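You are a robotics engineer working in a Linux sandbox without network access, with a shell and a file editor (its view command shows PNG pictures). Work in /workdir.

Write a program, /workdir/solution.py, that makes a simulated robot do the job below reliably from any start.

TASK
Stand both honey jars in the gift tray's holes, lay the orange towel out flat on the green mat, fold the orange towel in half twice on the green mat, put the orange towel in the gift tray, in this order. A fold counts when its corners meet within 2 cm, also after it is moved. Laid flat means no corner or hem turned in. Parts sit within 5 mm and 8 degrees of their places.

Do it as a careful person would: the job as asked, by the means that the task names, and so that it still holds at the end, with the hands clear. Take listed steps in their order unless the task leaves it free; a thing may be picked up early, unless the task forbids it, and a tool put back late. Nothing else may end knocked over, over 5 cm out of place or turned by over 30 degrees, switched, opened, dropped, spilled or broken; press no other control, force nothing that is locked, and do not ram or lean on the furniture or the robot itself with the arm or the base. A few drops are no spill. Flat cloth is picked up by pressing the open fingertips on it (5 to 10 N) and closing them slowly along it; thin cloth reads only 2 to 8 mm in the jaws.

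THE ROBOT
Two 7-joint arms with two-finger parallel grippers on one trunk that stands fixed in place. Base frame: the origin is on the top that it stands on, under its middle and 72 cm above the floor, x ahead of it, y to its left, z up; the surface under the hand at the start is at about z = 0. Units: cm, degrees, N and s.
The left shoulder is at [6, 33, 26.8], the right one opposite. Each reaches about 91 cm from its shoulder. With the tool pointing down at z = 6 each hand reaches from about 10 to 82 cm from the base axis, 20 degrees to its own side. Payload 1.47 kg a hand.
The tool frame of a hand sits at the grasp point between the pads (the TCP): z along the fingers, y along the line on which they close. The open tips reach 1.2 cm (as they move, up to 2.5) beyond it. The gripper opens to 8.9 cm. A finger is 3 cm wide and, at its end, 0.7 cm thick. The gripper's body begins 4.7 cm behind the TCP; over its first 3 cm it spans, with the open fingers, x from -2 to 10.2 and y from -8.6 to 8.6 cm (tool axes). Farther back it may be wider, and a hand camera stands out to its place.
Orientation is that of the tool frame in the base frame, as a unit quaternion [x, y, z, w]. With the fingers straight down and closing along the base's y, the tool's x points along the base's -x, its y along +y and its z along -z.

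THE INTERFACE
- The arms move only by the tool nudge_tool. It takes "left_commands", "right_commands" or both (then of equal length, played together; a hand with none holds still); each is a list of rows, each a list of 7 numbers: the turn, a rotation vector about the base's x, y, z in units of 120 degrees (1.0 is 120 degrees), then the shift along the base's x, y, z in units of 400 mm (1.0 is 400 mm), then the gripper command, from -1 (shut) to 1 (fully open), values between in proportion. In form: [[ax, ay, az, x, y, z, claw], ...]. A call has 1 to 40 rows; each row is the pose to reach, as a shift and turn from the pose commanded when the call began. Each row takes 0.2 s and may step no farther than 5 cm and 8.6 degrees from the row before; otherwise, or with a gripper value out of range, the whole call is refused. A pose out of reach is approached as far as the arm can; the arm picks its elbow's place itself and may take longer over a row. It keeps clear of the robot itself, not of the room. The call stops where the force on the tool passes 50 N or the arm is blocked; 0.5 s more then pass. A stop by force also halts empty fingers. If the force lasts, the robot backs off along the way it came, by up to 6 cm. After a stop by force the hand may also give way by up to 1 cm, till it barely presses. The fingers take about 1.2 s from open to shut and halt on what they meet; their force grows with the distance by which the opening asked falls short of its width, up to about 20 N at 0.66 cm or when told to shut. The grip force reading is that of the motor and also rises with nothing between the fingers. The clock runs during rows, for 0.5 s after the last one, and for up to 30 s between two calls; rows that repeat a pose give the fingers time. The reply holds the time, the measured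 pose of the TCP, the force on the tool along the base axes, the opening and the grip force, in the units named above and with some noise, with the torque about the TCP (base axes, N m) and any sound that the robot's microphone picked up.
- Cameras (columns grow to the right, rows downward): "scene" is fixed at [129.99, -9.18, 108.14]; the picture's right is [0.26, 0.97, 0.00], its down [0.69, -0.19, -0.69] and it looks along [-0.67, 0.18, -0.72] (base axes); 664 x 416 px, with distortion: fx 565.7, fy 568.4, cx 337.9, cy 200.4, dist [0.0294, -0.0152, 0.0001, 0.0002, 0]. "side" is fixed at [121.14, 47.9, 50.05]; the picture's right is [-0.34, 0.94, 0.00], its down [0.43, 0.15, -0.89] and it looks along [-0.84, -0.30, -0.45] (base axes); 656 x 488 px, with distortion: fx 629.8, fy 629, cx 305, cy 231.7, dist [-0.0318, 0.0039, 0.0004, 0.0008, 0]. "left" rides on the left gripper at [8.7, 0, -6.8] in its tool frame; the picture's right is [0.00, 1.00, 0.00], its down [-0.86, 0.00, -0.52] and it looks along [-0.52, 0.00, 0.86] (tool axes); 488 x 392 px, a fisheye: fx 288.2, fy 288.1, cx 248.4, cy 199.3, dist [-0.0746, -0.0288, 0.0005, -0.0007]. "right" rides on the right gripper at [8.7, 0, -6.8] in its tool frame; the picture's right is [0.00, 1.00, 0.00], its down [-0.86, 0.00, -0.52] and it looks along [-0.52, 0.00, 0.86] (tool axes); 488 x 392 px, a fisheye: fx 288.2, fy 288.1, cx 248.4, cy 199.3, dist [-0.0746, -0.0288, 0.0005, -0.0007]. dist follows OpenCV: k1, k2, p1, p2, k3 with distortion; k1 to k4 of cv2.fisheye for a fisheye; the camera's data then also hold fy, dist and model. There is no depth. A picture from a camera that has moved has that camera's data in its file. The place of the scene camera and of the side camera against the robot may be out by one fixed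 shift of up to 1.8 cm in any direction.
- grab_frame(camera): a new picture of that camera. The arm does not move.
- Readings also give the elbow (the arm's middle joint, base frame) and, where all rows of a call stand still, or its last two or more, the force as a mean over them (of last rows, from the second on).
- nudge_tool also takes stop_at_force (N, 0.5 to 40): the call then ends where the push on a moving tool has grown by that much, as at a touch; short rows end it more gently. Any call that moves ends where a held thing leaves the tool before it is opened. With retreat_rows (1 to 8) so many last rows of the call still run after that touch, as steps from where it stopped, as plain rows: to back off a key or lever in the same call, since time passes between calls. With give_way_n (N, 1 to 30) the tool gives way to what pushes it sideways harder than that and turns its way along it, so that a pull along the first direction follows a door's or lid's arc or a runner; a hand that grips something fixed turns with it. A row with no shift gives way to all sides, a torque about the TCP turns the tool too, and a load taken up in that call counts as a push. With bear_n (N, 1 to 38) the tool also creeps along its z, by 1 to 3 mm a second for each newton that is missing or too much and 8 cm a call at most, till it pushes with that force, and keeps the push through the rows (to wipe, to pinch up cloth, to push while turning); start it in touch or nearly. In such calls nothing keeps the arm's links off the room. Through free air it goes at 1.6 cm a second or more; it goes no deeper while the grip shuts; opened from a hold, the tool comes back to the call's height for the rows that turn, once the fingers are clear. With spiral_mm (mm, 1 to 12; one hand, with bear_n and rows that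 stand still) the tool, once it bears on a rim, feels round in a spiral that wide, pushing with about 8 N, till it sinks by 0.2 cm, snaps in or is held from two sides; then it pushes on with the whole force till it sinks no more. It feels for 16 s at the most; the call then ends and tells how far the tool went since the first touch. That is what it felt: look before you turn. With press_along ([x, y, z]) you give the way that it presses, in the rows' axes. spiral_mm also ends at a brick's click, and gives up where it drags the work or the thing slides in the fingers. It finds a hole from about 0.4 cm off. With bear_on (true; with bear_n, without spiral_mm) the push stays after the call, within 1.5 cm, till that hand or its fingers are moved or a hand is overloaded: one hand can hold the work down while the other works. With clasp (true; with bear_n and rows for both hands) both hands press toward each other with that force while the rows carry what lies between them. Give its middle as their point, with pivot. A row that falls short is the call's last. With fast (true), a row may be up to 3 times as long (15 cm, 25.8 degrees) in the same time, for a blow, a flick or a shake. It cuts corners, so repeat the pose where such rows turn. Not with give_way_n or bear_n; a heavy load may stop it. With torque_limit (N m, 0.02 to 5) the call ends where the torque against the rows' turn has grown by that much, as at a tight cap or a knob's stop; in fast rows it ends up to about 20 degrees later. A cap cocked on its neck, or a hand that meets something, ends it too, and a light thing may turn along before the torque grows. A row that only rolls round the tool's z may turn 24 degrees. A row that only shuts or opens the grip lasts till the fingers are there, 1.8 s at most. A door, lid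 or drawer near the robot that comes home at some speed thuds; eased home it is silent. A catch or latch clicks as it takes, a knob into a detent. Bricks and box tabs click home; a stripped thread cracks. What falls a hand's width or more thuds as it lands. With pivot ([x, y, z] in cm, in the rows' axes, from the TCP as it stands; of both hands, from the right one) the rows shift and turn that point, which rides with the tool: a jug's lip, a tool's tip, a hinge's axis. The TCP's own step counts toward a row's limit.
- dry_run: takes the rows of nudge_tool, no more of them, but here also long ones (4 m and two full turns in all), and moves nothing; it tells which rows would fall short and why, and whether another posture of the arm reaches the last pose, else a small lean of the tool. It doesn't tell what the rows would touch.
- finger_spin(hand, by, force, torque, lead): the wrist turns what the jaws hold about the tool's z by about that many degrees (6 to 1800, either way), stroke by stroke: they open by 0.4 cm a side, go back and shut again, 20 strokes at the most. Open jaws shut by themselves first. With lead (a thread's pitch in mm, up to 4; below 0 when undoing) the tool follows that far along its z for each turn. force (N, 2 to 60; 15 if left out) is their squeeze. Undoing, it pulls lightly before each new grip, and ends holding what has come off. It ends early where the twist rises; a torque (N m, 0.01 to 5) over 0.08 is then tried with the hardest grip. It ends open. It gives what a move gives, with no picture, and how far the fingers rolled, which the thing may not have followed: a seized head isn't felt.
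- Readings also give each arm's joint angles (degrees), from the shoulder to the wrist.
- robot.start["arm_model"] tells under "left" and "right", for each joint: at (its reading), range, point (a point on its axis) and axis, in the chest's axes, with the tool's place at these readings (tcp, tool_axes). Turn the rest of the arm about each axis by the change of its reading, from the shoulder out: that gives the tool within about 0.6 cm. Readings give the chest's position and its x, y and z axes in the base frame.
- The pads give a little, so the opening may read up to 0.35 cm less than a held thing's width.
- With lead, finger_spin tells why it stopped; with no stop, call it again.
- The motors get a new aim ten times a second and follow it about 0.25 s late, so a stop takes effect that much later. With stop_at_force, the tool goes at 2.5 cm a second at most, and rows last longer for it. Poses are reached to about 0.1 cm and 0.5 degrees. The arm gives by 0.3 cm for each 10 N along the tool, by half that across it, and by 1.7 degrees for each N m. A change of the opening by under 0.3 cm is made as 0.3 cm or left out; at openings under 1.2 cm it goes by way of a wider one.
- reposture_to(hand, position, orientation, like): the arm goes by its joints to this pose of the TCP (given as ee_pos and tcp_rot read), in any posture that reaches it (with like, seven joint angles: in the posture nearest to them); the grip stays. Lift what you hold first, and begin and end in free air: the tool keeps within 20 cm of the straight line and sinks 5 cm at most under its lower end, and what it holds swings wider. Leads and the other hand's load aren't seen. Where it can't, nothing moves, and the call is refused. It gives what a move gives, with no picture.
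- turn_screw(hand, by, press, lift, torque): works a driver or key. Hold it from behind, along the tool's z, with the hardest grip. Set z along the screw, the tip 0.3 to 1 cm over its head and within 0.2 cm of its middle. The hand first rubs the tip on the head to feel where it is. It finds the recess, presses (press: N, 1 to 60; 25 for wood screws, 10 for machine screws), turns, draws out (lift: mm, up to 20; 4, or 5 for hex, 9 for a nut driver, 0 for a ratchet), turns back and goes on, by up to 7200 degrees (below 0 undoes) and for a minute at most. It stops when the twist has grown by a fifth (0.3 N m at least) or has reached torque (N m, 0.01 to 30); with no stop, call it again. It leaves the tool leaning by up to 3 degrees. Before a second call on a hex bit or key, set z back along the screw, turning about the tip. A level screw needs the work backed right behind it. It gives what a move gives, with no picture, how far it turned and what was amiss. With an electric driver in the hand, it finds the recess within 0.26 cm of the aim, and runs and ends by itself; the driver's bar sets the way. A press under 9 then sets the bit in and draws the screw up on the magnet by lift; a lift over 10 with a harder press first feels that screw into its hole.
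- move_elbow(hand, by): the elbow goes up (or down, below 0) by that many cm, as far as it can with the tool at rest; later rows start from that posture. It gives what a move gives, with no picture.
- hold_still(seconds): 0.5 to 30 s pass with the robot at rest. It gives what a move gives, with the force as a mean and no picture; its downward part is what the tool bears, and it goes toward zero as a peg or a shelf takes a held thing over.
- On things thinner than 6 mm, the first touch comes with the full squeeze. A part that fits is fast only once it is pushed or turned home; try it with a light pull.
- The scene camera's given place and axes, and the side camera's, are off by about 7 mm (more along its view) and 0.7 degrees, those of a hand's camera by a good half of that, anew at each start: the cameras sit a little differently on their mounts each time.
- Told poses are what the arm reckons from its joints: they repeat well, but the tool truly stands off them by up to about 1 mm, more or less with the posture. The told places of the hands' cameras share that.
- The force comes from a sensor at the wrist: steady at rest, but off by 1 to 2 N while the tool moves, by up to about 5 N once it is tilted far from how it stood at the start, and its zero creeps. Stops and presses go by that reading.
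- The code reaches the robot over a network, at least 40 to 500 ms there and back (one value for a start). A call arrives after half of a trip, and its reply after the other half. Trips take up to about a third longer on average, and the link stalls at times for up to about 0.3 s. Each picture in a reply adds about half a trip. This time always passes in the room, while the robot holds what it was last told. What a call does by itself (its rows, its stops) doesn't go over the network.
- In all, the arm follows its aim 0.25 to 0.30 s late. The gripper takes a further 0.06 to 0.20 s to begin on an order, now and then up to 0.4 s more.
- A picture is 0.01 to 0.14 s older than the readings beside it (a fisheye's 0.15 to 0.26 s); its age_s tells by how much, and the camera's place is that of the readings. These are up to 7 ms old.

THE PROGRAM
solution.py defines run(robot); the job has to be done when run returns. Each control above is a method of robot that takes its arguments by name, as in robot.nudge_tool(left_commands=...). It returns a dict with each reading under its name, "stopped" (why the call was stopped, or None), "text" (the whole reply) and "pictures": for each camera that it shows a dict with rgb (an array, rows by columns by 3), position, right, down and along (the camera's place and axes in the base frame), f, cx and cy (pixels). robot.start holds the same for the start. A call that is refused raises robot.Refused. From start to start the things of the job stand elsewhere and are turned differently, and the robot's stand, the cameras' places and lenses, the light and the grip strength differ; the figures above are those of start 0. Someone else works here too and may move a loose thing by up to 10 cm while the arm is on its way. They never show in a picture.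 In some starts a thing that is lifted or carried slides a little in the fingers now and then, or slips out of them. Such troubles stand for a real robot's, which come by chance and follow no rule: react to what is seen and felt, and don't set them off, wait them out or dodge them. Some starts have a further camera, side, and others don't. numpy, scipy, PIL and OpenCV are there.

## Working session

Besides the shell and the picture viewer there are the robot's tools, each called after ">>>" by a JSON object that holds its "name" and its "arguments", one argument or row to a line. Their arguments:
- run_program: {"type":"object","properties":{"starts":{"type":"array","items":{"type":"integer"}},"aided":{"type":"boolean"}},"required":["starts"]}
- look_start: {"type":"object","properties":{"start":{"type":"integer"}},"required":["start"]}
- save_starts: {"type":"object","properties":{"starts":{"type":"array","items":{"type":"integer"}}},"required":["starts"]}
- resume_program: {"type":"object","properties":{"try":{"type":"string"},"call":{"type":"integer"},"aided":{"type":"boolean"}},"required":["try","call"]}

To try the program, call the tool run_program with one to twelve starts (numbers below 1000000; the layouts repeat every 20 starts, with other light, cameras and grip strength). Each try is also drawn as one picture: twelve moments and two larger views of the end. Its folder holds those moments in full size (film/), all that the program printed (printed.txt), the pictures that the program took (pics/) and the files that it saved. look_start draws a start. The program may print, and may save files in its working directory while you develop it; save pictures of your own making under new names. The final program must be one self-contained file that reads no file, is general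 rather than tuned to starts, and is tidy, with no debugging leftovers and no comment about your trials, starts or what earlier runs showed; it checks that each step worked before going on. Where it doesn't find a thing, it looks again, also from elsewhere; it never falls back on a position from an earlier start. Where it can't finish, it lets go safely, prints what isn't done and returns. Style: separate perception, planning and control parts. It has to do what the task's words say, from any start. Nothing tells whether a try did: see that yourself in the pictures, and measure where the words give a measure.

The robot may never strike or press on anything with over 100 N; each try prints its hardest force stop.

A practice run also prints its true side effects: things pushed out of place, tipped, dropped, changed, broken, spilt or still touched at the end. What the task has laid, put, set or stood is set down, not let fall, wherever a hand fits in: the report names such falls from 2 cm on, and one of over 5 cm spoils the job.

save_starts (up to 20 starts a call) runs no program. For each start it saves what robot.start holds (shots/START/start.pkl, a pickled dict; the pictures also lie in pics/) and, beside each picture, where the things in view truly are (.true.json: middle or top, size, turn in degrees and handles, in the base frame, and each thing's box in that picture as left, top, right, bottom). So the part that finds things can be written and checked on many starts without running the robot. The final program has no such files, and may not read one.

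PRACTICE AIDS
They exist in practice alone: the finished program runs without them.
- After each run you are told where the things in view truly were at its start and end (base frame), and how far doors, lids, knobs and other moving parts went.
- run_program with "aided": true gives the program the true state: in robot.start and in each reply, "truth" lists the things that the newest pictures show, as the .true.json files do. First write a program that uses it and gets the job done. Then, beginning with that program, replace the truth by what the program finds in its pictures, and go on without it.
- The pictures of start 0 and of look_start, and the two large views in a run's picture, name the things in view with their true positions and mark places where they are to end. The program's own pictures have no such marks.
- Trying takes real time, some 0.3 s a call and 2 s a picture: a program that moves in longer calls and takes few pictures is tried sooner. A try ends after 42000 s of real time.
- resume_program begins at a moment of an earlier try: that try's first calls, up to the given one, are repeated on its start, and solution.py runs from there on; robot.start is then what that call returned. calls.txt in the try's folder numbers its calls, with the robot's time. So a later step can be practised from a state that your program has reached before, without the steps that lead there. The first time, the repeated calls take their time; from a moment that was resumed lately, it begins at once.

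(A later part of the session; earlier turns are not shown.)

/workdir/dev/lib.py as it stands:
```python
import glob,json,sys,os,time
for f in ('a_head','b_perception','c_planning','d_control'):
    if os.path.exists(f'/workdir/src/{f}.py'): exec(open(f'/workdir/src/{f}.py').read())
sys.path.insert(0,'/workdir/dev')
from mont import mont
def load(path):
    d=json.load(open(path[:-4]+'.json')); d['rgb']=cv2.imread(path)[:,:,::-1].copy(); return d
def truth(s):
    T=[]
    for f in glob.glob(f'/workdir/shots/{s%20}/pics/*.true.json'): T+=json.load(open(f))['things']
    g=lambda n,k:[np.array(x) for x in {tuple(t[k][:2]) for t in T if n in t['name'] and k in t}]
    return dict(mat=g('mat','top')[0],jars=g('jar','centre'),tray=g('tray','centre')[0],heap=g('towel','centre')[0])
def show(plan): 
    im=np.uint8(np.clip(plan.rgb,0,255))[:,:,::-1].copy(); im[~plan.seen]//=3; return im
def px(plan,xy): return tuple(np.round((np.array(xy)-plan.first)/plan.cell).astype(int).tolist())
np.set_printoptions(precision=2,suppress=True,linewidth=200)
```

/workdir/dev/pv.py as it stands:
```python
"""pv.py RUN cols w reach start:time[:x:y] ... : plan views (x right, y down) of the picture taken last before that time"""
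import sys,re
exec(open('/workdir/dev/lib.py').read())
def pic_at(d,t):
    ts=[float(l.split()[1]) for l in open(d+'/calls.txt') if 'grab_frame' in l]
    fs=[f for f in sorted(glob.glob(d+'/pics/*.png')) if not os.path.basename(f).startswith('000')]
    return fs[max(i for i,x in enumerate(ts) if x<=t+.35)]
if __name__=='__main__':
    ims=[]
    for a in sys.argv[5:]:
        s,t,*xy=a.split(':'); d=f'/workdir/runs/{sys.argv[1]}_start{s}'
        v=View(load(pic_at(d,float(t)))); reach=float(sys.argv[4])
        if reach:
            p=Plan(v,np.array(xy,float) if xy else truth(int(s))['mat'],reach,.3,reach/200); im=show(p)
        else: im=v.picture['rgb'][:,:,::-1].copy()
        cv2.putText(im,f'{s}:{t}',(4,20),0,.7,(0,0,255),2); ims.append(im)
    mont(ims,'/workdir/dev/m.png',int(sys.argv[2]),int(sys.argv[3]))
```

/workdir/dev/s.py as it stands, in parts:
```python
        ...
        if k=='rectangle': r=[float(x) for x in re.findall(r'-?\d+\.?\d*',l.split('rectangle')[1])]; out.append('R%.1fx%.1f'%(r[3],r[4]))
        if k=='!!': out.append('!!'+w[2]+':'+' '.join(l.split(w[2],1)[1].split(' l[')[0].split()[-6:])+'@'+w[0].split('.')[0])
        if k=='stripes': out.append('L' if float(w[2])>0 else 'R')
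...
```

>>> {"name": "run_program", "arguments": {
  "starts": [0,1,2,3,7,9,11,14,16,19],
  "aided": true
}}

```text
start 0: the program ran to its end; ended at 648 s after 248 calls; force stops 0; side effects: none; picture: runs/032_start0/film.png
truly, at the start (base frame, cm): little honey jar middle [42.1, 20.3, 3.8], turned 66.0 degrees; little honey jar middle [42.7, 30.6, 3.8], turned 115.0 degrees; orange towel middle [49.5, -22.0, 2.1], its own corners [[38.7, -31.2, 0.6], [40.2, -22.8, 0.1], [61.4, -16.7, 0.7], [45.2, -26.2, 5.6]], 20% lying open; green mat top [40.0, 10.5, 0.0], turned 90.0 degrees; gift tray top [47.5, 48.0, 0.5], turned 90.0 degrees; gift tray middle [44.0, 48.0, 1.8], turned 90.0 degrees
truly, at the end (base frame, cm): little honey jar middle [29.9, 41.0, 4.3], turned 104.0 degrees; little honey jar middle [29.9, 54.9, 4.3], turned -153.0 degrees; orange towel middle [44.3, 9.3, 0.7], its own corners [[59.0, -7.2, 0.1], [30.2, -5.7, 0.1], [28.7, 26.4, 0.1], [57.2, 22.9, 0.9]], 72% lying open; green mat top [40.0, 10.5, 0.0], turned 90.0 degrees; gift tray top [47.5, 48.0, 0.5], turned 90.0 degrees; gift tray middle [44.0, 48.0, 1.8], turned 90.0 degrees

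start 1: the program ran to its end; ended at 728 s after 294 calls; force stops 0; side effects: none; picture: runs/032_start1/film.png
truly, at the start (base frame, cm): little honey jar middle [32.7, 19.0, 3.8], turned 65.0 degrees; little honey jar middle [39.1, 28.3, 3.8], turned 114.0 degrees; orange towel middle [44.5, -22.0, 2.1], its own corners [[33.7, -31.2, 0.6], [35.2, -22.8, 0.1], [56.4, -16.7, 0.7], [40.2, -26.2, 5.6]], 20% lying open; green mat top [35.0, 10.5, 0.0], turned 90.0 degrees; gift tray top [42.5, 48.0, 0.5], turned 90.0 degrees; gift tray middle [39.0, 48.0, 1.8], turned 90.0 degrees
truly, at the end (base frame, cm): little honey jar middle [24.9, 40.8, 4.3], turned 115.0 degrees; little honey jar middle [25.0, 54.9, 4.3], turned 156.0 degrees; orange towel middle [30.1, 4.7, 0.4], its own corners [[24.5, -21.1, 0.6], [43.2, 0.0, 0.1], [24.9, 30.9, 1.5], [42.4, 11.1, 1.2]], 54% lying open; green mat top [35.0, 10.5, 0.0], turned 90.0 degrees; gift tray top [42.5, 48.0, 0.5], turned 90.0 degrees; gift tray middle [39.0, 48.0, 1.8], turned 90.0 degrees

start 2: the program crashed; ended at 152 s after 94 calls; force stops 0; side effects: none; picture: runs/032_start2/film.png
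truly, at the start (base frame, cm): little honey jar middle [45.1, 14.2, 3.8], turned 58.0 degrees; little honey jar middle [41.0, 26.5, 3.8], turned 93.0 degrees; orange towel middle [49.5, -27.0, 2.1], its own corners [[38.7, -36.2, 0.6], [40.2, -27.8, 0.1], [61.4, -21.7, 0.7], [45.2, -31.2, 5.6]], 20% lying open; green mat top [40.0, 5.5, 0.0], turned 90.0 degrees; gift tray top [47.5, 43.0, 0.5], turned 90.0 degrees; gift tray middle [44.0, 43.0, 1.8], turned 90.0 degrees
truly, at the end (base frame, cm): little honey jar middle [45.1, 14.2, 3.8], turned 58.0 degrees; little honey jar middle [41.0, 26.5, 3.8], turned 93.0 degrees; orange towel middle [49.5, -27.0, 2.1], its own corners [[38.7, -36.2, 0.6], [40.2, -27.8, 0.1], [61.4, -21.7, 0.7], [45.2, -31.2, 5.6]], 20% lying open; green mat top [40.0, 5.5, 0.0], turned 90.0 degrees; gift tray top [47.5, 43.0, 0.5], turned 90.0 degrees; gift tray middle [44.0, 43.0, 1.8], turned 90.0 degrees
Traceback (most recent call last):
  File "solution.py", line 1065, in run
    try: _run(robot)
         ~~~~^^^^^^^
  File "solution.py", line 1078, in _run
    J=Job(robot); H=J.hands; J.survey(); J.stand_jars(); rng=np.random.default_rng(S); heap=None; c=0
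                                         ~~~~~~~~~~~~^^
  File "solution.py", line 757, in stand_jars
    self.fill_hole(hand, hole, holes[:count])
    ~~~~~~~~~~~~~~^^^^^^^^^^^^^^^^^^^^^^^^^^^
  File "solution.py", line 1022, in g
    try: r=f(*a,**k)
           ~^^^^^^^^
  File "solution.py", line 773, in fill_hole
    raise Setback('a jar does not stand in its hole')
<run_path>.Setback: a jar does not stand in its hole

start 3: the program ran to its end; ended at 775 s after 301 calls; force stops 0; side effects: none; picture: runs/032_start3/film.png
truly, at the start (base frame, cm): little honey jar middle [41.7, 14.4, 3.8], turned 93.0 degrees; little honey jar middle [40.9, 25.3, 3.8], turned 125.0 degrees; orange towel middle [49.5, -27.0, 2.1], its own corners [[38.7, -36.2, 0.6], [40.2, -27.8, 0.1], [61.4, -21.7, 0.7], [45.2, -31.2, 5.6]], 20% lying open; green mat top [40.0, 5.5, 0.0], turned 90.0 degrees; gift tray top [47.5, 43.0, 0.5], turned 90.0 degrees; gift tray middle [44.0, 43.0, 1.8], turned 90.0 degrees
truly, at the end (base frame, cm): little honey jar middle [29.9, 36.0, 4.3], turned 125.0 degrees; little honey jar middle [30.0, 50.0, 4.3], turned -157.0 degrees; orange towel middle [48.3, 36.0, 2.4], its own corners [[50.9, 19.1, 3.7], [44.9, 20.8, 0.1], [41.4, 37.6, 2.4], [41.8, 38.5, 1.4]], 26% lying open; green mat top [40.0, 5.5, 0.0], turned 90.0 degrees; gift tray top [47.5, 43.0, 0.5], turned 90.0 degrees; gift tray middle [44.0, 43.0, 1.8], turned 90.0 degrees

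start 7: the program ran to its end; ended at 772 s after 292 calls; force stops 1, the hardest at 53 N; side effects: none; picture: runs/032_start7/film.png
truly, at the start (base frame, cm): little honey jar middle [20.7, 20.6, 3.8], turned 114.0 degrees; little honey jar middle [23.7, 31.7, 3.8], turned 69.0 degrees; orange towel middle [29.5, -17.0, 2.1], its own corners [[18.7, -26.2, 0.6], [20.3, -17.8, 0.1], [41.4, -11.7, 0.7], [25.2, -21.2, 5.6]], 20% lying open; green mat top [20.0, 15.5, 0.0], turned 90.0 degrees; gift tray top [27.5, 53.0, 0.5], turned 90.0 degrees; gift tray middle [24.0, 53.0, 1.8], turned 90.0 degrees
truly, at the end (base frame, cm): little honey jar middle [9.8, 60.0, 4.3], turned -125.0 degrees; little honey jar middle [9.8, 45.9, 4.3], turned 133.0 degrees; orange towel middle [39.5, 38.7, 2.7], its own corners [[32.6, 37.7, 0.1], [39.3, 42.1, 1.3], [33.1, 31.9, 0.1], [33.6, 45.3, 1.0]], 11% lying open; green mat top [20.0, 15.5, 0.0], turned 90.0 degrees; gift tray top [27.5, 53.1, 0.5], turned 90.0 degrees; gift tray middle [24.0, 53.1, 1.8], turned 90.0 degrees

start 9: the program crashed; ended at 186 s after 94 calls; force stops 0; side effects: none; picture: runs/032_start9/film.png
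truly, at the start (base frame, cm): little honey jar middle [31.9, 21.9, 3.8], turned 71.0 degrees; little honey jar middle [35.3, 31.6, 3.8], turned 54.0 degrees; orange towel middle [39.5, -17.0, 2.1], its own corners [[28.7, -26.2, 0.6], [30.3, -17.8, 0.1], [51.4, -11.7, 0.7], [35.2, -21.2, 5.6]], 20% lying open; green mat top [30.0, 15.5, 0.0], turned 90.0 degrees; gift tray top [37.5, 53.0, 0.5], turned 90.0 degrees; gift tray middle [34.0, 53.0, 1.8], turned 90.0 degrees
truly, at the end (base frame, cm): little honey jar middle [31.9, 21.9, 3.8], turned 71.0 degrees; little honey jar middle [35.3, 31.6, 3.8], turned 54.0 degrees; orange towel middle [39.5, -17.0, 2.1], its own corners [[28.7, -26.2, 0.6], [30.3, -17.8, 0.1], [51.4, -11.7, 0.7], [35.2, -21.2, 5.6]], 20% lying open; green mat top [30.0, 15.5, 0.0], turned 90.0 degrees; gift tray top [37.5, 53.0, 0.5], turned 90.0 degrees; gift tray middle [34.0, 53.0, 1.8], turned 90.0 degrees
Traceback (most recent call last):
  File "solution.py", line 1065, in run
    try: _run(robot)
         ~~~~^^^^^^^
  File "solution.py", line 1078, in _run
    J=Job(robot); H=J.hands; J.survey(); J.stand_jars(); rng=np.random.default_rng(S); heap=None; c=0
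                                         ~~~~~~~~~~~~^^
  File "solution.py", line 757, in stand_jars
    self.fill_hole(hand, hole, holes[:count])
    ~~~~~~~~~~~~~~^^^^^^^^^^^^^^^^^^^^^^^^^^^
  File "solution.py", line 1022, in g
    try: r=f(*a,**k)
           ~^^^^^^^^
  File "solution.py", line 773, in fill_hole
    raise Setback('a jar does not stand in its hole')
<run_path>.Setback: a jar does not stand in its hole

start 11: the program crashed; ended at 293 s after 164 calls; force stops 0; side effects: none; picture: runs/032_start11/film.png
truly, at the start (base frame, cm): little honey jar middle [34.2, 24.0, 3.8], turned 64.0 degrees; little honey jar middle [38.9, 32.5, 3.8], turned 115.0 degrees; orange towel middle [44.5, -17.0, 2.1], its own corners [[33.7, -26.2, 0.6], [35.3, -17.8, 0.1], [56.4, -11.7, 0.7], [40.2, -21.2, 5.6]], 20% lying open; green mat top [35.0, 15.5, 0.0], turned 90.0 degrees; gift tray top [42.5, 53.0, 0.5], turned 90.0 degrees; gift tray middle [39.0, 53.0, 1.8], turned 90.0 degrees
truly, at the end (base frame, cm): little honey jar middle [19.6, 16.5, 2.6], turned -102.0 degrees; little honey jar middle [24.9, 59.9, 4.3], turned 177.0 degrees; orange towel middle [44.5, -17.0, 2.1], its own corners [[33.7, -26.2, 0.6], [35.3, -17.8, 0.1], [56.4, -11.7, 0.7], [40.2, -21.2, 5.6]], 20% lying open; green mat top [35.0, 15.5, 0.0], turned 90.0 degrees; gift tray top [42.4, 53.0, 0.5], turned 90.0 degrees; gift tray middle [39.0, 53.0, 1.8], turned 90.0 degrees
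Traceback (most recent call last):
  File "solution.py", line 1065, in run
    try: _run(robot)
         ~~~~^^^^^^^
  File "solution.py", line 1078, in _run
    J=Job(robot); H=J.hands; J.survey(); J.stand_jars(); rng=np.random.default_rng(S); heap=None; c=0
                                         ~~~~~~~~~~~~^^
  File "solution.py", line 757, in stand_jars
    self.fill_hole(hand, hole, holes[:count])
    ~~~~~~~~~~~~~~^^^^^^^^^^^^^^^^^^^^^^^^^^^
  File "solution.py", line 1022, in g
    try: r=f(*a,**k)
           ~^^^^^^^^
  File "solution.py", line 773, in fill_hole
    raise Setback('a jar does not stand in its hole')
<run_path>.Setback: a jar does not stand in its hole

start 14: the program crashed; ended at 610 s after 347 calls; force stops 0; side effects: gift towel on the floor; picture: runs/032_start14/film.png
truly, at the start (base frame, cm): little honey jar middle [32.8, 25.5, 3.8], turned 64.0 degrees; little honey jar middle [39.9, 36.0, 3.8], turned 54.0 degrees; orange towel middle [44.5, -17.0, 2.1], its own corners [[33.7, -26.2, 0.6], [35.3, -17.8, 0.1], [56.4, -11.7, 0.7], [40.2, -21.2, 5.6]], 20% lying open; green mat top [35.0, 15.5, 0.0], turned 90.0 degrees; gift tray top [42.5, 53.0, 0.5], turned 90.0 degrees; gift tray middle [39.0, 53.0, 1.8], turned 90.0 degrees
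truly, at the end (base frame, cm): little honey jar middle [24.5, 46.1, 4.3], turned 104.0 degrees; little honey jar middle [24.6, 60.1, 4.3], turned 103.0 degrees; orange towel middle [62.0, -0.1, -70.2], its own corners [[60.2, 5.4, -71.9], [62.8, -5.1, -71.9], [59.4, 8.3, -71.9], [69.4, -2.6, -71.4]], 20% lying open; green mat top [35.0, 15.5, 0.0], turned 90.0 degrees; gift tray top [42.5, 53.0, 0.5], turned 90.0 degrees; gift tray middle [39.0, 53.0, 1.8], turned 90.0 degrees
Traceback (most recent call last):
  File "solution.py", line 523, in call
    reply = getattr(self.robot, control)(**arguments)
Refused: it found no way there; nothing moved

During handling of the above exception, another exception occurred:

Traceback (most recent call last):
  File "solution.py", line 1065, in run
    try: _run(robot)
         ~~~~^^^^^^^
  File "solution.py", line 1089, in _run
    H.travel({h:parked(h) for h in HANDS})
    ~~~~~~~~^^^^^^^^^^^^^^^^^^^^^^^^^^^^^^
  File "solution.py", line 607, in travel
    self.unwind(hand)
    ~~~~~~~~~~~^^^^^^
  File "solution.py", line 617, in unwind
    self.reposture(hand, pose(xy, 28., nearest_turn(self.aim[hand][3], easy_yaw(hand, xy), 360.)))
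    ~~~~~~~~~~~~~~^^^^^^^^^^^^^^^^^^^^^^^^^^^^^^^^^^^^^^^^^^^^^^^^^^^^^^^^^^^^^^^^^^^^^^^^^^^^^^^^
  File "solution.py", line 586, in reposture
    self.call('reposture_to', hand=hand, position=goal[:3].tolist(),
    ~~~~~~~~~^^^^^^^^^^^^^^^^^^^^^^^^^^^^^^^^^^^^^^^^^^^^^^^^^^^^^^^
  File "solution.py", line 525, in call
    raise Setback(f'{control} was refused: {refusal}')
<run_path>.Setback: reposture_to was refused: it found no way there; nothing moved

start 16: the program ran to its end; ended at 651 s after 244 calls; force stops 0; side effects: none; picture: runs/032_start16/film.png
truly, at the start (base frame, cm): little honey jar middle [20.8, 20.2, 3.8], turned 124.0 degrees; little honey jar middle [23.8, 37.1, 3.8], turned 96.0 degrees; orange towel middle [29.5, -17.0, 2.1], its own corners [[18.7, -26.2, 0.6], [20.3, -17.8, 0.1], [41.4, -11.7, 0.7], [25.2, -21.2, 5.6]], 20% lying open; green mat top [20.0, 15.5, 0.0], turned 90.0 degrees; gift tray top [27.5, 53.0, 0.5], turned 90.0 degrees; gift tray middle [24.0, 53.0, 1.8], turned 90.0 degrees
truly, at the end (base frame, cm): little honey jar middle [9.8, 59.9, 4.3], turned -114.0 degrees; little honey jar middle [9.7, 46.1, 4.3], turned 157.0 degrees; orange towel middle [26.2, 10.1, 0.8], its own corners [[40.4, 25.6, 0.1], [25.1, 28.7, 1.9], [19.7, -2.9, 0.2], [33.1, -4.0, 0.1]], 56% lying open; green mat top [20.0, 15.5, 0.0], turned 90.0 degrees; gift tray top [27.5, 53.0, 0.5], turned 90.0 degrees; gift tray middle [24.0, 53.0, 1.8], turned 90.0 degrees

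start 19: the program ran to its end; ended at 615 s after 233 calls; force stops 0; side effects: none; picture: runs/032_start19/film.png
truly, at the start (base frame, cm): little honey jar middle [30.2, 20.6, 3.8], turned 126.0 degrees; little honey jar middle [28.6, 34.8, 3.8], turned 96.0 degrees; orange towel middle [39.5, -17.0, 2.1], its own corners [[28.7, -26.2, 0.6], [30.3, -17.8, 0.1], [51.4, -11.7, 0.7], [35.3, -21.1, 5.6]], 20% lying open; green mat top [30.0, 15.5, 0.0], turned 90.0 degrees; gift tray top [37.4, 53.0, 0.5], turned 90.0 degrees; gift tray middle [34.0, 53.0, 1.8], turned 90.0 degrees
truly, at the end (base frame, cm): little honey jar middle [20.0, 46.0, 4.3], turned -164.0 degrees; little honey jar middle [19.9, 60.1, 4.3], turned 158.0 degrees; orange towel middle [27.8, 15.0, 0.9], its own corners [[32.9, 36.5, 0.1], [30.6, 26.7, 0.1], [29.6, -10.2, 2.1], [22.0, 6.9, 0.1]], 34% lying open; green mat top [30.0, 15.5, 0.0], turned 90.0 degrees; gift tray top [37.5, 53.0, 0.5], turned 90.0 degrees; gift tray middle [34.0, 53.0, 1.8], turned 90.0 degrees
```

```bash
cd /workdir; sed -i "s/out.append('!!'+w\[2\]+':'+' '.join(l.split(w\[2\],1)\[1\].split(' l\[')\[0\].split()\[-6:\])/out.append('!!'+w[2]+':'+' '.join(l.split(w[2],1)[1].split(' l[')[0].split(';')[0].split()[-4:])/" dev/s.py; python3 dev/s.py 032 | grep -v "^raise\|Setback" | cut -c1-420; python3 dev/s.py 032 2 9 11 | cut -c1-330
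```

```text
0: !!move_jar:not where it was@59 J[0.0,0.0,2.6]/0 H[0.0,-0.0,2.6]/0 J[-0.0,-0.0,2.5]/0 H[-0.1,0.0,2.5]/1 
   m1 a0 w112 t1 w68 t1 t1 t1 !!take_long_hem:found no way there@297 
   m2 a1 w24 t2 w84 t0 w29 S49 R t1 w33/20 S36 t0 t0 w29/33 R30.7x42.1 flaw2.28 t2 t0 w29/29 t0 t0 w29/35 R31.0x41.7 flaw2.72 t3 t4 !!gather:not in the fingers@597 t3 t1 w24/33 t0 t2 !!take_hem:long hem lies clear@637 END@648 45.2
1: J[-0.1,-0.1,2.5]/0 H[-0.1,0.0,2.5]/1 J[-0.1,-0.0,2.5]/0 H[-0.1,0.0,2.5]/0 
   m2 a1 w65 t2 w29 t1 w29 S48 R t1 w24/24 S35 t0 t2 w29/48 R29.0x43.0 flaw2.33 t1 t3 w31/24 t1 t2 w31/31 R31.1x42.7 flaw3.33 t0 t4 w31/29 t2 t1 w29/31 R31.2x43.2 flaw3.71 t0 t3 w29/24 !!spread:does not lie flat@419 
   m3 a1 w36 t3 w36 t8 w29 S41 L t0 w24/31 S37 t0 t3 w24/29 R30.1x33.5 flaw6.45 t0 t8 !!take_hem:long hem lies clear@595 
   m0 a1 w29 t0 w19 t3 w24 S45 L t1 !!gather:thing left the tool@718 END@728 52.0
3: J[-0.1,-0.0,2.5]/0 H[-0.0,-0.0,2.5]/0 J[0.1,0.0,2.5]/0 H[0.0,0.0,2.9]/0 
   m0 a1 w65 t0 w25 t1 w43 S47 L t0 w25/25 S31 t1 t0 w99/25 R31.4x42.5 flaw1.24 FLAT o0.95 top1.8 w28/28 R22.1x32.0 F1 1.2,0.7 w127/121 R16.4x22.3 F2 3.9 w115 PACK 20.3 
   m1 a0 w59 t1 w25 t1 w31 S43 R t0 w37/15 !!take_long_hem:not in the fingers@466 
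   m2 a1 w65 t0 !!gather:not in the fingers@534 t1 w40 t0 w25 S46 R t0 w25/19 S36 t0 t1 w31/28 R31.2x43.0 flaw1.15 FLAT o0.96 top1.6 w25/25 R22.0x32.1 F1 0.6,1.6 w43/37 R17.1x22.0 F2 3.0 w105 PACK 21.6 END@775 21.6
7: J[1.0,0.0,2.3]/0 H[1.0,0.0,2.3]/1 J[-0.1,-0.1,2.5]/0 H[-0.1,-0.1,2.6]/0 
   m0 a0 w67 t1 w24 t1 w29 S48 L t0 !!gather:not in the fingers@228 
   m1 a0 w89 t0 w31 t0 w29 S48 R t0 !!gather:not in the fingers@360 
   m2 a1 w36 t1 w31 t0 w24 !!stretch:not in the fingers@454 
   m3 a1 w60 t1 w43 t0 t0 t0 !!take_long_hem:found no way there@574 
   m0 a0 w79 t6 w36 t2 !!gather:not in the fingers@673 t1 t2 !!take_long_hem:on the other arm)@749 END@771 13.4
14: J[-0.1,-0.1,2.5]/0 H[-0.1,0.0,2.5]/1 !!take_jar:not in the fingers@84 J[0.1,-0.1,2.6]/0 H[0.1,-0.0,2.6]/0 
   m3 a0 w68 t1 w25 t0 w25 S47 L t1 w25/25 S34 t1 t0 w65/21 R31.4x41.2 flaw2.55 t2 t1 w29/25 t2 t1 !!gather:not in the fingers@353 t2 t4 w21/32 !!spread:fell short@382 
   m0 a0 
   m1 a0 !!gather:not in the fingers@447 
   m2 a0 
   m3 a1 
   m0 a0 
   m1 a0 
   m2 a1 
   m3 a1 
   m0 a0 
   m1 a1 
   m2 a1 
16: J[1.0,-0.0,2.3]/0 H[1.0,0.1,2.2]/1 J[-0.0,0.0,2.6]/0 H[-0.1,-0.0,2.6]/1 
   m1 a1 w116 t0 w20 t1 w28 S50 R t0 w20/24 S36 t2 t1 w24/40 R31.5x38.8 slid R31.5x39.4 flaw2.30 t4 t0 w28/28 t0 t1 w24/40 R31.5x38.8 slid R30.1x39.4 flaw1.73 t4 t1 w28/28 t4 t2 w28/44 R31.5x41.0 slid R28.8x41.4 flaw1.70 t1 t1 w28/28 !!spread:does not lie flat@506 
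   m2 a1 w36 t1 w24 t9 w28 S40 L t0 !!gather:not in the fingers@640 END@651 35.2
19: J[0.0,-0.1,2.6]/0 H[-0.0,0.0,2.7]/0 J[0.0,0.0,2.5]/0 H[0.1,0.0,2.5]/0 
   m0 a1 w64 t0 !!gather:not in the fingers@155 t0 w29 t0 w29 S48 R t1 w20/36 S36 t0 t1 w23/33 R31.0x42.2 flaw3.43 t0 t0 w29/23 t3 t1 w23/36 R31.3x40.9 flaw3.48 t0 t1 w29/23 t3 t2 w33/36 R28.4x42.7 flaw2.14 t0 t1 w29/29 !!spread:does not lie flat@452 
   m1 a1 w23 t6 w85 t1 w29 S37 R t1 w33/20 !!stretch:did not come taut@591 END@614 46.9
2: !!move_jar:not where it was@51 !!move_jar:not where it was@70 !!move_jar:not where it was@89 !!move_jar:not where it was@107 !!move_jar:not where it was@126 !!move_jar:not where it was@144 !!fill_hole:stand in its hole@152 <run_path>.Setback: a jar does not stand in its hole
9: !!move_jar:not where it was@57 !!move_jar:not where it was@81 !!move_jar:not where it was@105 !!move_jar:not where it was@129 !!move_jar:not where it was@153 !!move_jar:not where it was@177 !!fill_hole:stand in its hole@185 <run_path>.Setback: a jar does not stand in its hole
11: !!take_jar:not in the fingers@61 J[-0.1,-0.0,2.5]/0 H[-0.1,0.0,2.5]/0 J[-0.0,-0.0,2.5]/0 !!move_jar:thing left the tool@118 !!move_jar:not where it was@153 !!move_jar:not where it was@185 !!move_jar:not where it was@217 !!move_jar:not where it was@249 !!move_jar:not where it was@282 !!fill_hole:stand in its hole@292 <run_pat
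```

```bash
cd /workdir && a=$(for s in 0 1 3 14 16 19; do grep -E " flaw " runs/032_start$s/log.txt | head -3 | awk -v s=$s '{printf "%s:%s ", s,$1}'; done); python3 dev/pv.py 032 5 264 27 $a; grep -h "stop:" runs/032_start{0,7,14}/log.txt | sed 's/  */ /g' | cut -c1-260 | awk '!(substr($0,7,40) in s && n[substr($0,7,40)]++>3){s[substr($0,7,40)];print}' | head -14
```

```text
 208.1 stop: fell short l[35.0,36.9,29.0] w0.64 r[28.4,31.5,12.4] w4.25 goal [ 28.3 32. 7.5 291.8 0. 0. 4.2] [-84 -62 126 58 46 80 -57]
 209.2 stop: fell short l[35.0,36.9,29.0] w0.64 r[28.4,31.5,13.4] w4.25 goal [ 28.4 31.5 18.4 289.5 -0. -0. 4.2] [-84 -61 126 57 46 81 -57]
 215.7 stop: fell short l[35.0,36.9,29.0] w0.64 r[28.2,31.5,12.6] w4.25 goal [ 28.3 32. 7.5 291.8 0. 0. 4.2] [ 47 60 51 58 -44 79 -23]
 217.0 stop: fell short l[35.0,36.9,29.0] w0.64 r[28.2,31.6,13.6] w4.25 goal [ 28.2 31.5 18.6 291.6 -0. -0. 4.2] [ 47 60 51 57 -43 80 -23]
 221.9 stop: fell short l[35.0,36.9,29.0] w0.64 r[28.1,31.5,12.6] w4.25 goal [ 28.3 32. 7.5 291.8 0. 0. 4.2] [ 46 61 52 57 -45 80 -23]
 533.1 stop: fell short l[35.0,36.9,29.0] w0.43 r[29.7,31.2,13.8] w4.20 goal [ 29.4 34.5 7.5 162.6 0. 0. 4.2] [-82 -66 115 55 54 85 66]
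 534.0 stop: fell short l[35.0,36.9,29.0] w0.43 r[29.8,31.2,14.0] w4.20 goal [ 29.7 31.2 19.8 164.6 -0. -0. 4.2] [-82 -66 115 55 54 85 66]
 552.5 stop: fell short l[35.0,36.9,29.0] w0.43 r[30.0,31.0,14.0] w5.16 goal [ 29.5 34.8 7.4 165.7 0. 0. 5.2] [-83 -65 117 55 52 84 63]
 553.5 stop: fell short l[35.0,36.9,29.0] w0.43 r[30.0,31.0,14.1] w5.16 goal [ 30. 31. 20. 167.4 -0. -0. 5.2] [-82 -65 117 55 52 84 63]
 572.1 stop: fell short l[35.0,36.9,29.0] w0.43 r[30.0,30.9,14.5] w6.24 goal [ 29.5 35.3 7.2 167.7 0. 0. 6.2] [-83 -63 119 56 49 83 61]
 678.1 stop: fell short l[35.0,37.0,29.1] w0.31 r[39.8,29.0,10.8] w4.01 goal [ 29.1 8. 27.4 180. 13. -0. 8.9] [ 44 67 48 45 -44 81 -26]
 679.5 stop: fell short l[35.0,37.0,29.1] w0.31 r[39.8,29.0,10.9] w8.88 goal [ 39.8 29. 16.8 280.9 -0. -0. 8.9] [ 44 67 48 44 -43 81 -26]
 692.0 stop: fell short l[35.0,37.0,29.1] w0.31 r[34.1,28.5,15.3] w5.16 goal [ 34.9 34.2 7.4 283.2 0. 0. 5.2] [-92 -50 141 65 31 72 -30]
 693.1 stop: fell short l[35.1,37.1,29.6] w0.36 r[34.0,27.9,17.2] w5.21 goal [ 34.1 28.5 21.3 261. -0. -0. 5.2] [-95 -51 143 59 28 79 -28]
```

View /workdir/dev/m.png

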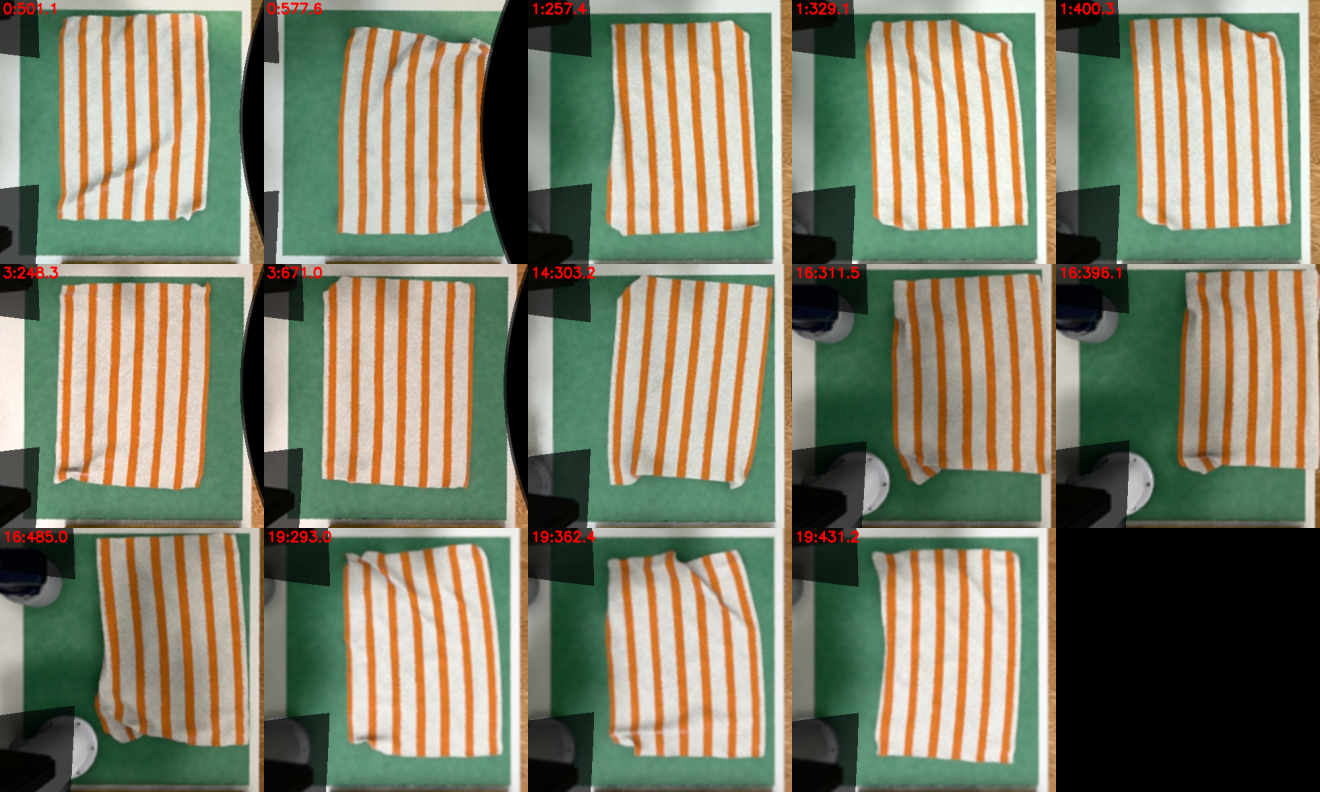

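```bash
cd /workdir
python3 - <<'E'
import json,numpy as np
R=[json.loads(l) for l in open('/workdir/runs/032_start3/data.jsonl')]
on=0
for r in R:
    if r['tag']=='spread': on=1
    if r['tag']=='params': on=0; print(r['F'][1]['offset'],r['F'][1]['spare'])
    if on and r['cycle']==2: print(r['tag'],round(r['t']),str(r['C']).replace(' ',''),r['top'],str(np.round(r['tips']['left'],1).tolist()).replace(' ',''),str(np.round(r['tips']['right'],1).tolist()).replace(' ','') if r['tag']=='gather' else '',r.get('R') or '')
E
a=$(grep -E " rectangle | pack " runs/032_start3/log.txt | awk '{printf "3:%s ",$1}'); set -- $a; python3 dev/pv.py 032 3 400 0 $2 $3 $4 $6 $7 $8
```

```text
-0.8 0.0
0.0 4.0
-0.8 0.0
spread 671 [[24.7,20.9,0.1],[54.6,24.3,0.1],[55.4,-18.5,0.2],[26.0,-18.1,0.1]] 1.6 [36.4,3.1,34.9]  [40.07, 2.25, 0.83, 31.24, 42.98]
gather 688 [[23.9,21.7,0.1],[54.6,22.4,0.1],[56.1,-16.9,0.4],[25.8,-17.2,0.9]] 3.4 [25.7,2.0,1.9] [54.6,2.4,1.7] 
carry 694 [[27.7,13.0,3.7],[25.8,-17.2,3.5],[24.8,-17.3,3.8],[27.6,12.4,4.2]] 25.0 [27.3,11.9,23.5]  
carry 695 [[27.4,12.9,3.7],[27.2,-17.3,3.4],[26.5,-17.5,3.6],[27.3,12.4,4.1]] 25.0 [27.3,11.9,23.5]  
carry 699 [[31.8,13.1,0.1],[31.2,-17.2,0.4],[30.6,-17.2,0.4],[30.6,12.2,0.5]] 2.6 [50.0,12.0,1.4]  
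rect 708 [[31.8,13.1,0.1],[31.2,-17.2,0.4],[30.6,-17.2,0.4],[30.6,12.2,0.5]] 1.7 [34.0,-2.5,24.4]  [41.05, -2.44, -0.07, 21.97, 32.06]
fold 708 [[31.8,13.1,0.1],[31.2,-17.2,0.4],[30.6,-17.2,0.4],[30.6,12.2,0.5]] 1.7 [34.0,-2.5,24.4]  [41.05, -2.44, -0.07, 21.97, 32.06]
gather 721 [[32.3,8.8,0.1],[31.5,-14.0,0.5],[30.8,-13.5,0.6],[31.5,8.1,1.0]] 5.7 [31.4,-3.2,2.5] [50.8,-3.2,2.5] 
carry 726 [[27.4,6.3,5.2],[25.1,6.4,5.9],[25.2,7.3,6.5],[28.0,7.3,6.1]] 21.1 [26.7,7.1,18.0]  
carry 728 [[27.6,6.4,5.3],[25.1,6.6,6.0],[25.2,7.5,6.6],[28.2,7.4,6.3]] 21.2 [26.7,7.2,18.0]  
carry 731 [[32.9,6.8,0.1],[32.3,7.0,0.9],[33.1,7.9,0.9],[34.9,8.0,0.1]] 4.7 [44.1,7.2,1.4]  
rect 740 [[32.8,6.7,0.1],[32.1,6.9,0.9],[32.9,7.8,0.9],[34.8,7.9,0.1]] 3.3 [30.6,-2.5,19.0]  [40.51, -2.6, -0.28, 17.13, 21.98]
fold 740 [[32.8,6.7,0.1],[32.1,6.9,0.9],[32.9,7.8,0.9],[34.8,7.9,0.1]] 3.3 [30.6,-2.5,19.0]  [40.51, -2.6, -0.28, 17.13, 21.98]
gather 758 [[34.5,6.8,0.3],[34.0,6.9,1.2],[35.2,7.7,1.1],[36.7,7.9,0.1]] 4.1 [47.6,-2.7,2.6] [31.0,-51.1,25.5] 
carry 764 [[46.5,18.4,0.2],[46.0,18.6,0.9],[44.1,33.9,2.6],[42.6,36.1,1.6]] 18.8 [46.9,34.2,17.2]  
carry 768 [[51.2,19.3,4.0],[45.2,19.8,0.1],[41.5,37.7,2.6],[41.9,38.6,1.6]] 6.6 [47.3,49.5,2.2]  
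pack 773 [[50.9,19.1,3.7],[44.9,20.8,0.1],[41.4,37.6,2.4],[41.8,38.5,1.4]] 6.5 [40.8,42.6,19.0]  
```

View /workdir/dev/m.png

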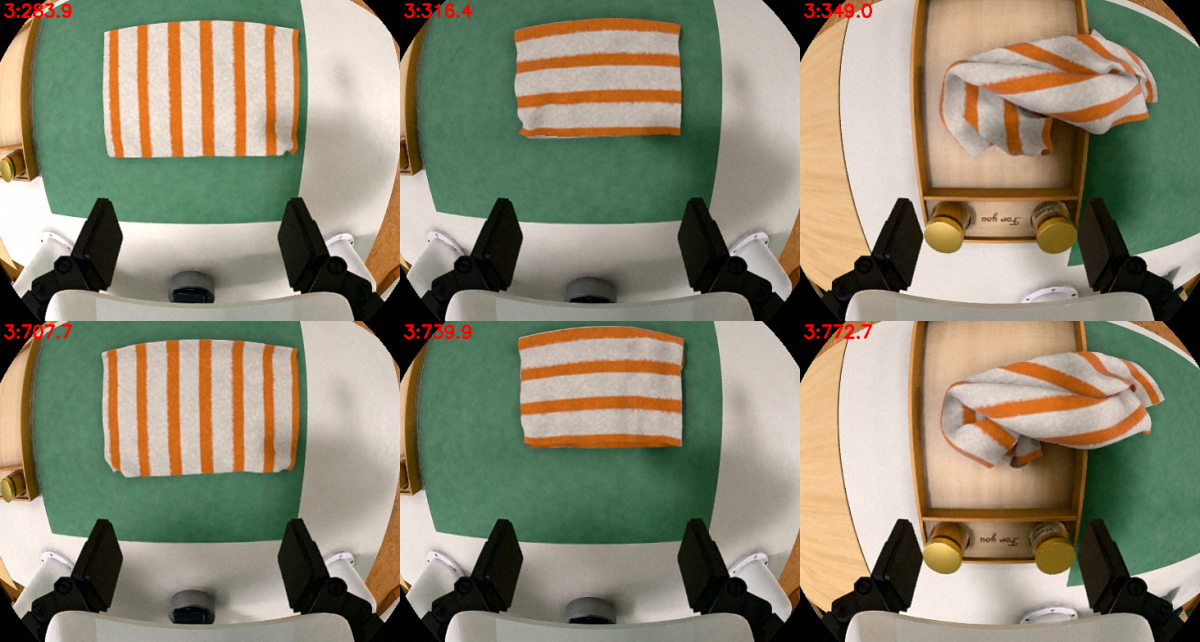

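```bash
cd /workdir && grep -E "stop:|loose" runs/032_start11/log.txt | sed 's/  */ /g'| cut -c1-230 | head -7; grep -E "loose" runs/032_start{2,9}/log.txt | sed -n '1p;7p'; python3 - <<'E'
import json
for s in (11,3,7):
  print([(r['t'],r['what'],r['off'],r['tilt']) for r in map(json.loads,open(f'/workdir/runs/032_start{s}/data.jsonl')) if r['tag']=='inhand'])
E
t=$(grep loose runs/032_start11/log.txt | sed -n 4p | awk '{print $1}'); python3 dev/pv.py 032 3 440 0 11:$t $(python3 -c "
import json
T=lambda s:[r['t'] for r in map(json.loads,open(f'/workdir/runs/032_start{s}/data.jsonl')) if r['tag']=='inhand']
print('3:%s 3:%s 7:%s 7:%s 19:%s'%(T(3)[2],T(3)[3],T(7)[0],T(7)[1],T(19)[1]))")
```

```text
 51.7 loose_jars [38.8 32.5] [34.2 24.1]
 77.8 loose_jars [34.3 24.1] [30.7 36.4]
 106.0 loose_jars [34.3 24.1]
 118.9 stop: stopped in row 12 (left hand): the held thing left the tool; the commanded pose is now the measured one l[27.3,43.6,13.2] w3.40 r[31.0,-51.2,28.0] w8.88 goal [ 24.9 45.9 11.8 214.4 -0. -0. 0. ] [-33 -43 8 169 6 54 -5]
 147.8 loose_jars [ 37.1 -17.3]
 179.7 loose_jars [ 37.1 -17.3]
 212.0 loose_jars [ 37.1 -17.3]
runs/032_start2/log.txt:  47.8    loose_jars [41.2 26.2] [45.  13.9] [32.4 45.8]
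runs/032_start9/log.txt:  52.7    loose_jars [31.5 22. ] [34.8 31.5] [21.4 55.1]
[(87.2, 'J', [-0.104, -0.027, 2.52], 0), (91.0, 'H', [-0.138, 0.028, 2.499], 0), (115.7, 'J', [-0.036, -0.046, 2.51], 0)]
[(58.2, 'J', [-0.068, -0.041, 2.51], 0), (62.8, 'H', [-0.01, -0.046, 2.48], 0), (85.7, 'J', [0.097, 0.002, 2.471], 0), (89.5, 'H', [0.002, 0.021, 2.89], 0)]
[(63.1, 'J', [1.023, 0.024, 2.282], 0), (67.9, 'H', [1.023, 0.013, 2.283], 1), (95.7, 'J', [-0.059, -0.079, 2.49], 0), (101.4, 'H', [-0.065, -0.052, 2.58], 0)]
```

View /workdir/dev/m.png

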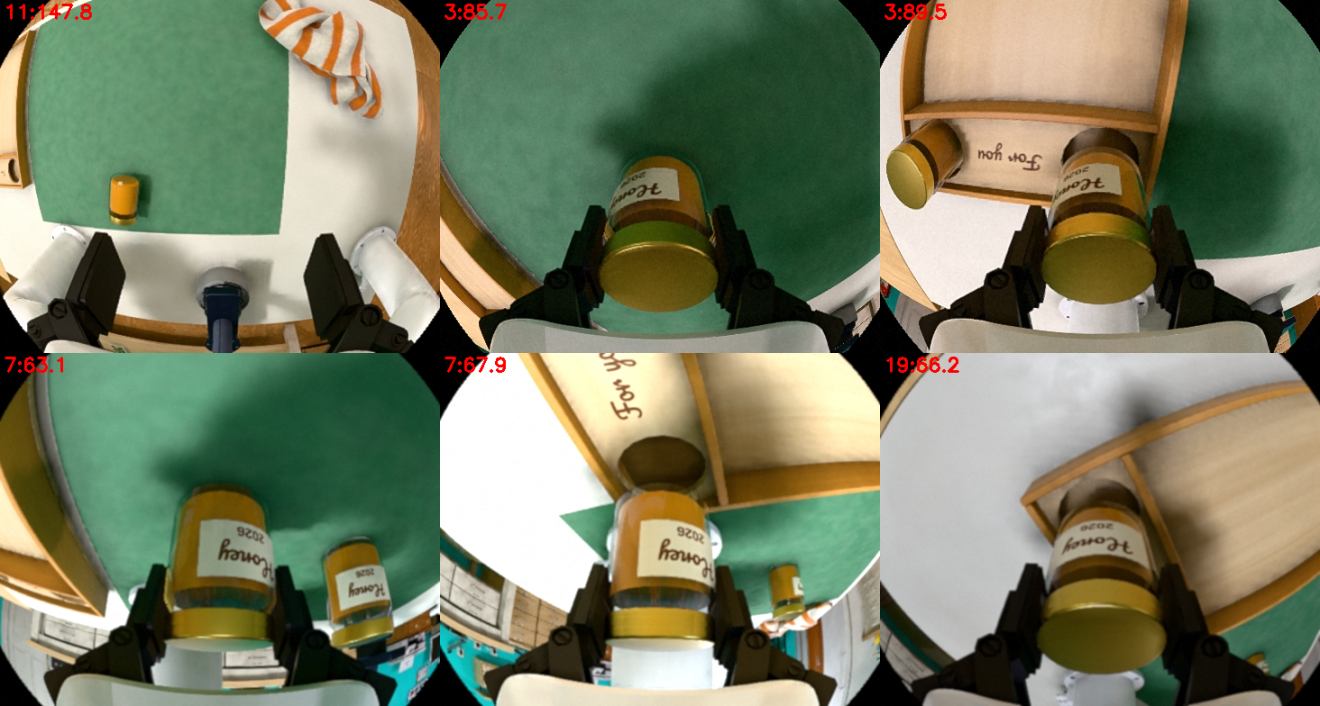

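```bash
cd /workdir && ls shots | tr '\n' ' '; python3 - <<'E'
import json,glob,numpy as np,cv2
for cam in ('left','scene'):
    J=[json.load(open(f)) for f in glob.glob(f'/workdir/shots/*/pics/000_{cam}.json')]
    print(cam,len(J),{j.get('model') for j in J},{cv2.imread(f).shape for f in glob.glob(f'/workdir/shots/*/pics/000_{cam}.png')} if cam=='left' else '')
    A=np.array([[j['f'],j['cx'],j['cy'],*j.get('dist',[0,0])[:2],*j['position']] for j in J]); print(A.min(0),A.max(0))
E
```

```text
0 1 10 11 12 13 14 15 16 17 18 19 2 3 4 5 6 7 8 9 left 20 {'fisheye'} {(392, 488, 3)}
[ 2.882e+02  2.484e+02  1.993e+02 -7.460e-02 -2.880e-02 -1.790e+00
  1.743e+01  3.081e+01] [ 2.882e+02  2.484e+02  1.993e+02 -7.460e-02 -2.880e-02  3.915e+01
  7.306e+01  4.174e+01]
scene 20 {'radial'} 
[ 4.528e+02  3.379e+02  2.004e+02  2.940e-02 -1.520e-02  1.214e+01
 -6.874e+01  6.367e+01] [ 5.6570e+02  3.3790e+02  2.0040e+02  2.9400e-02 -1.5200e-02  1.3653e+02
  7.4810e+01  1.4472e+02]
```

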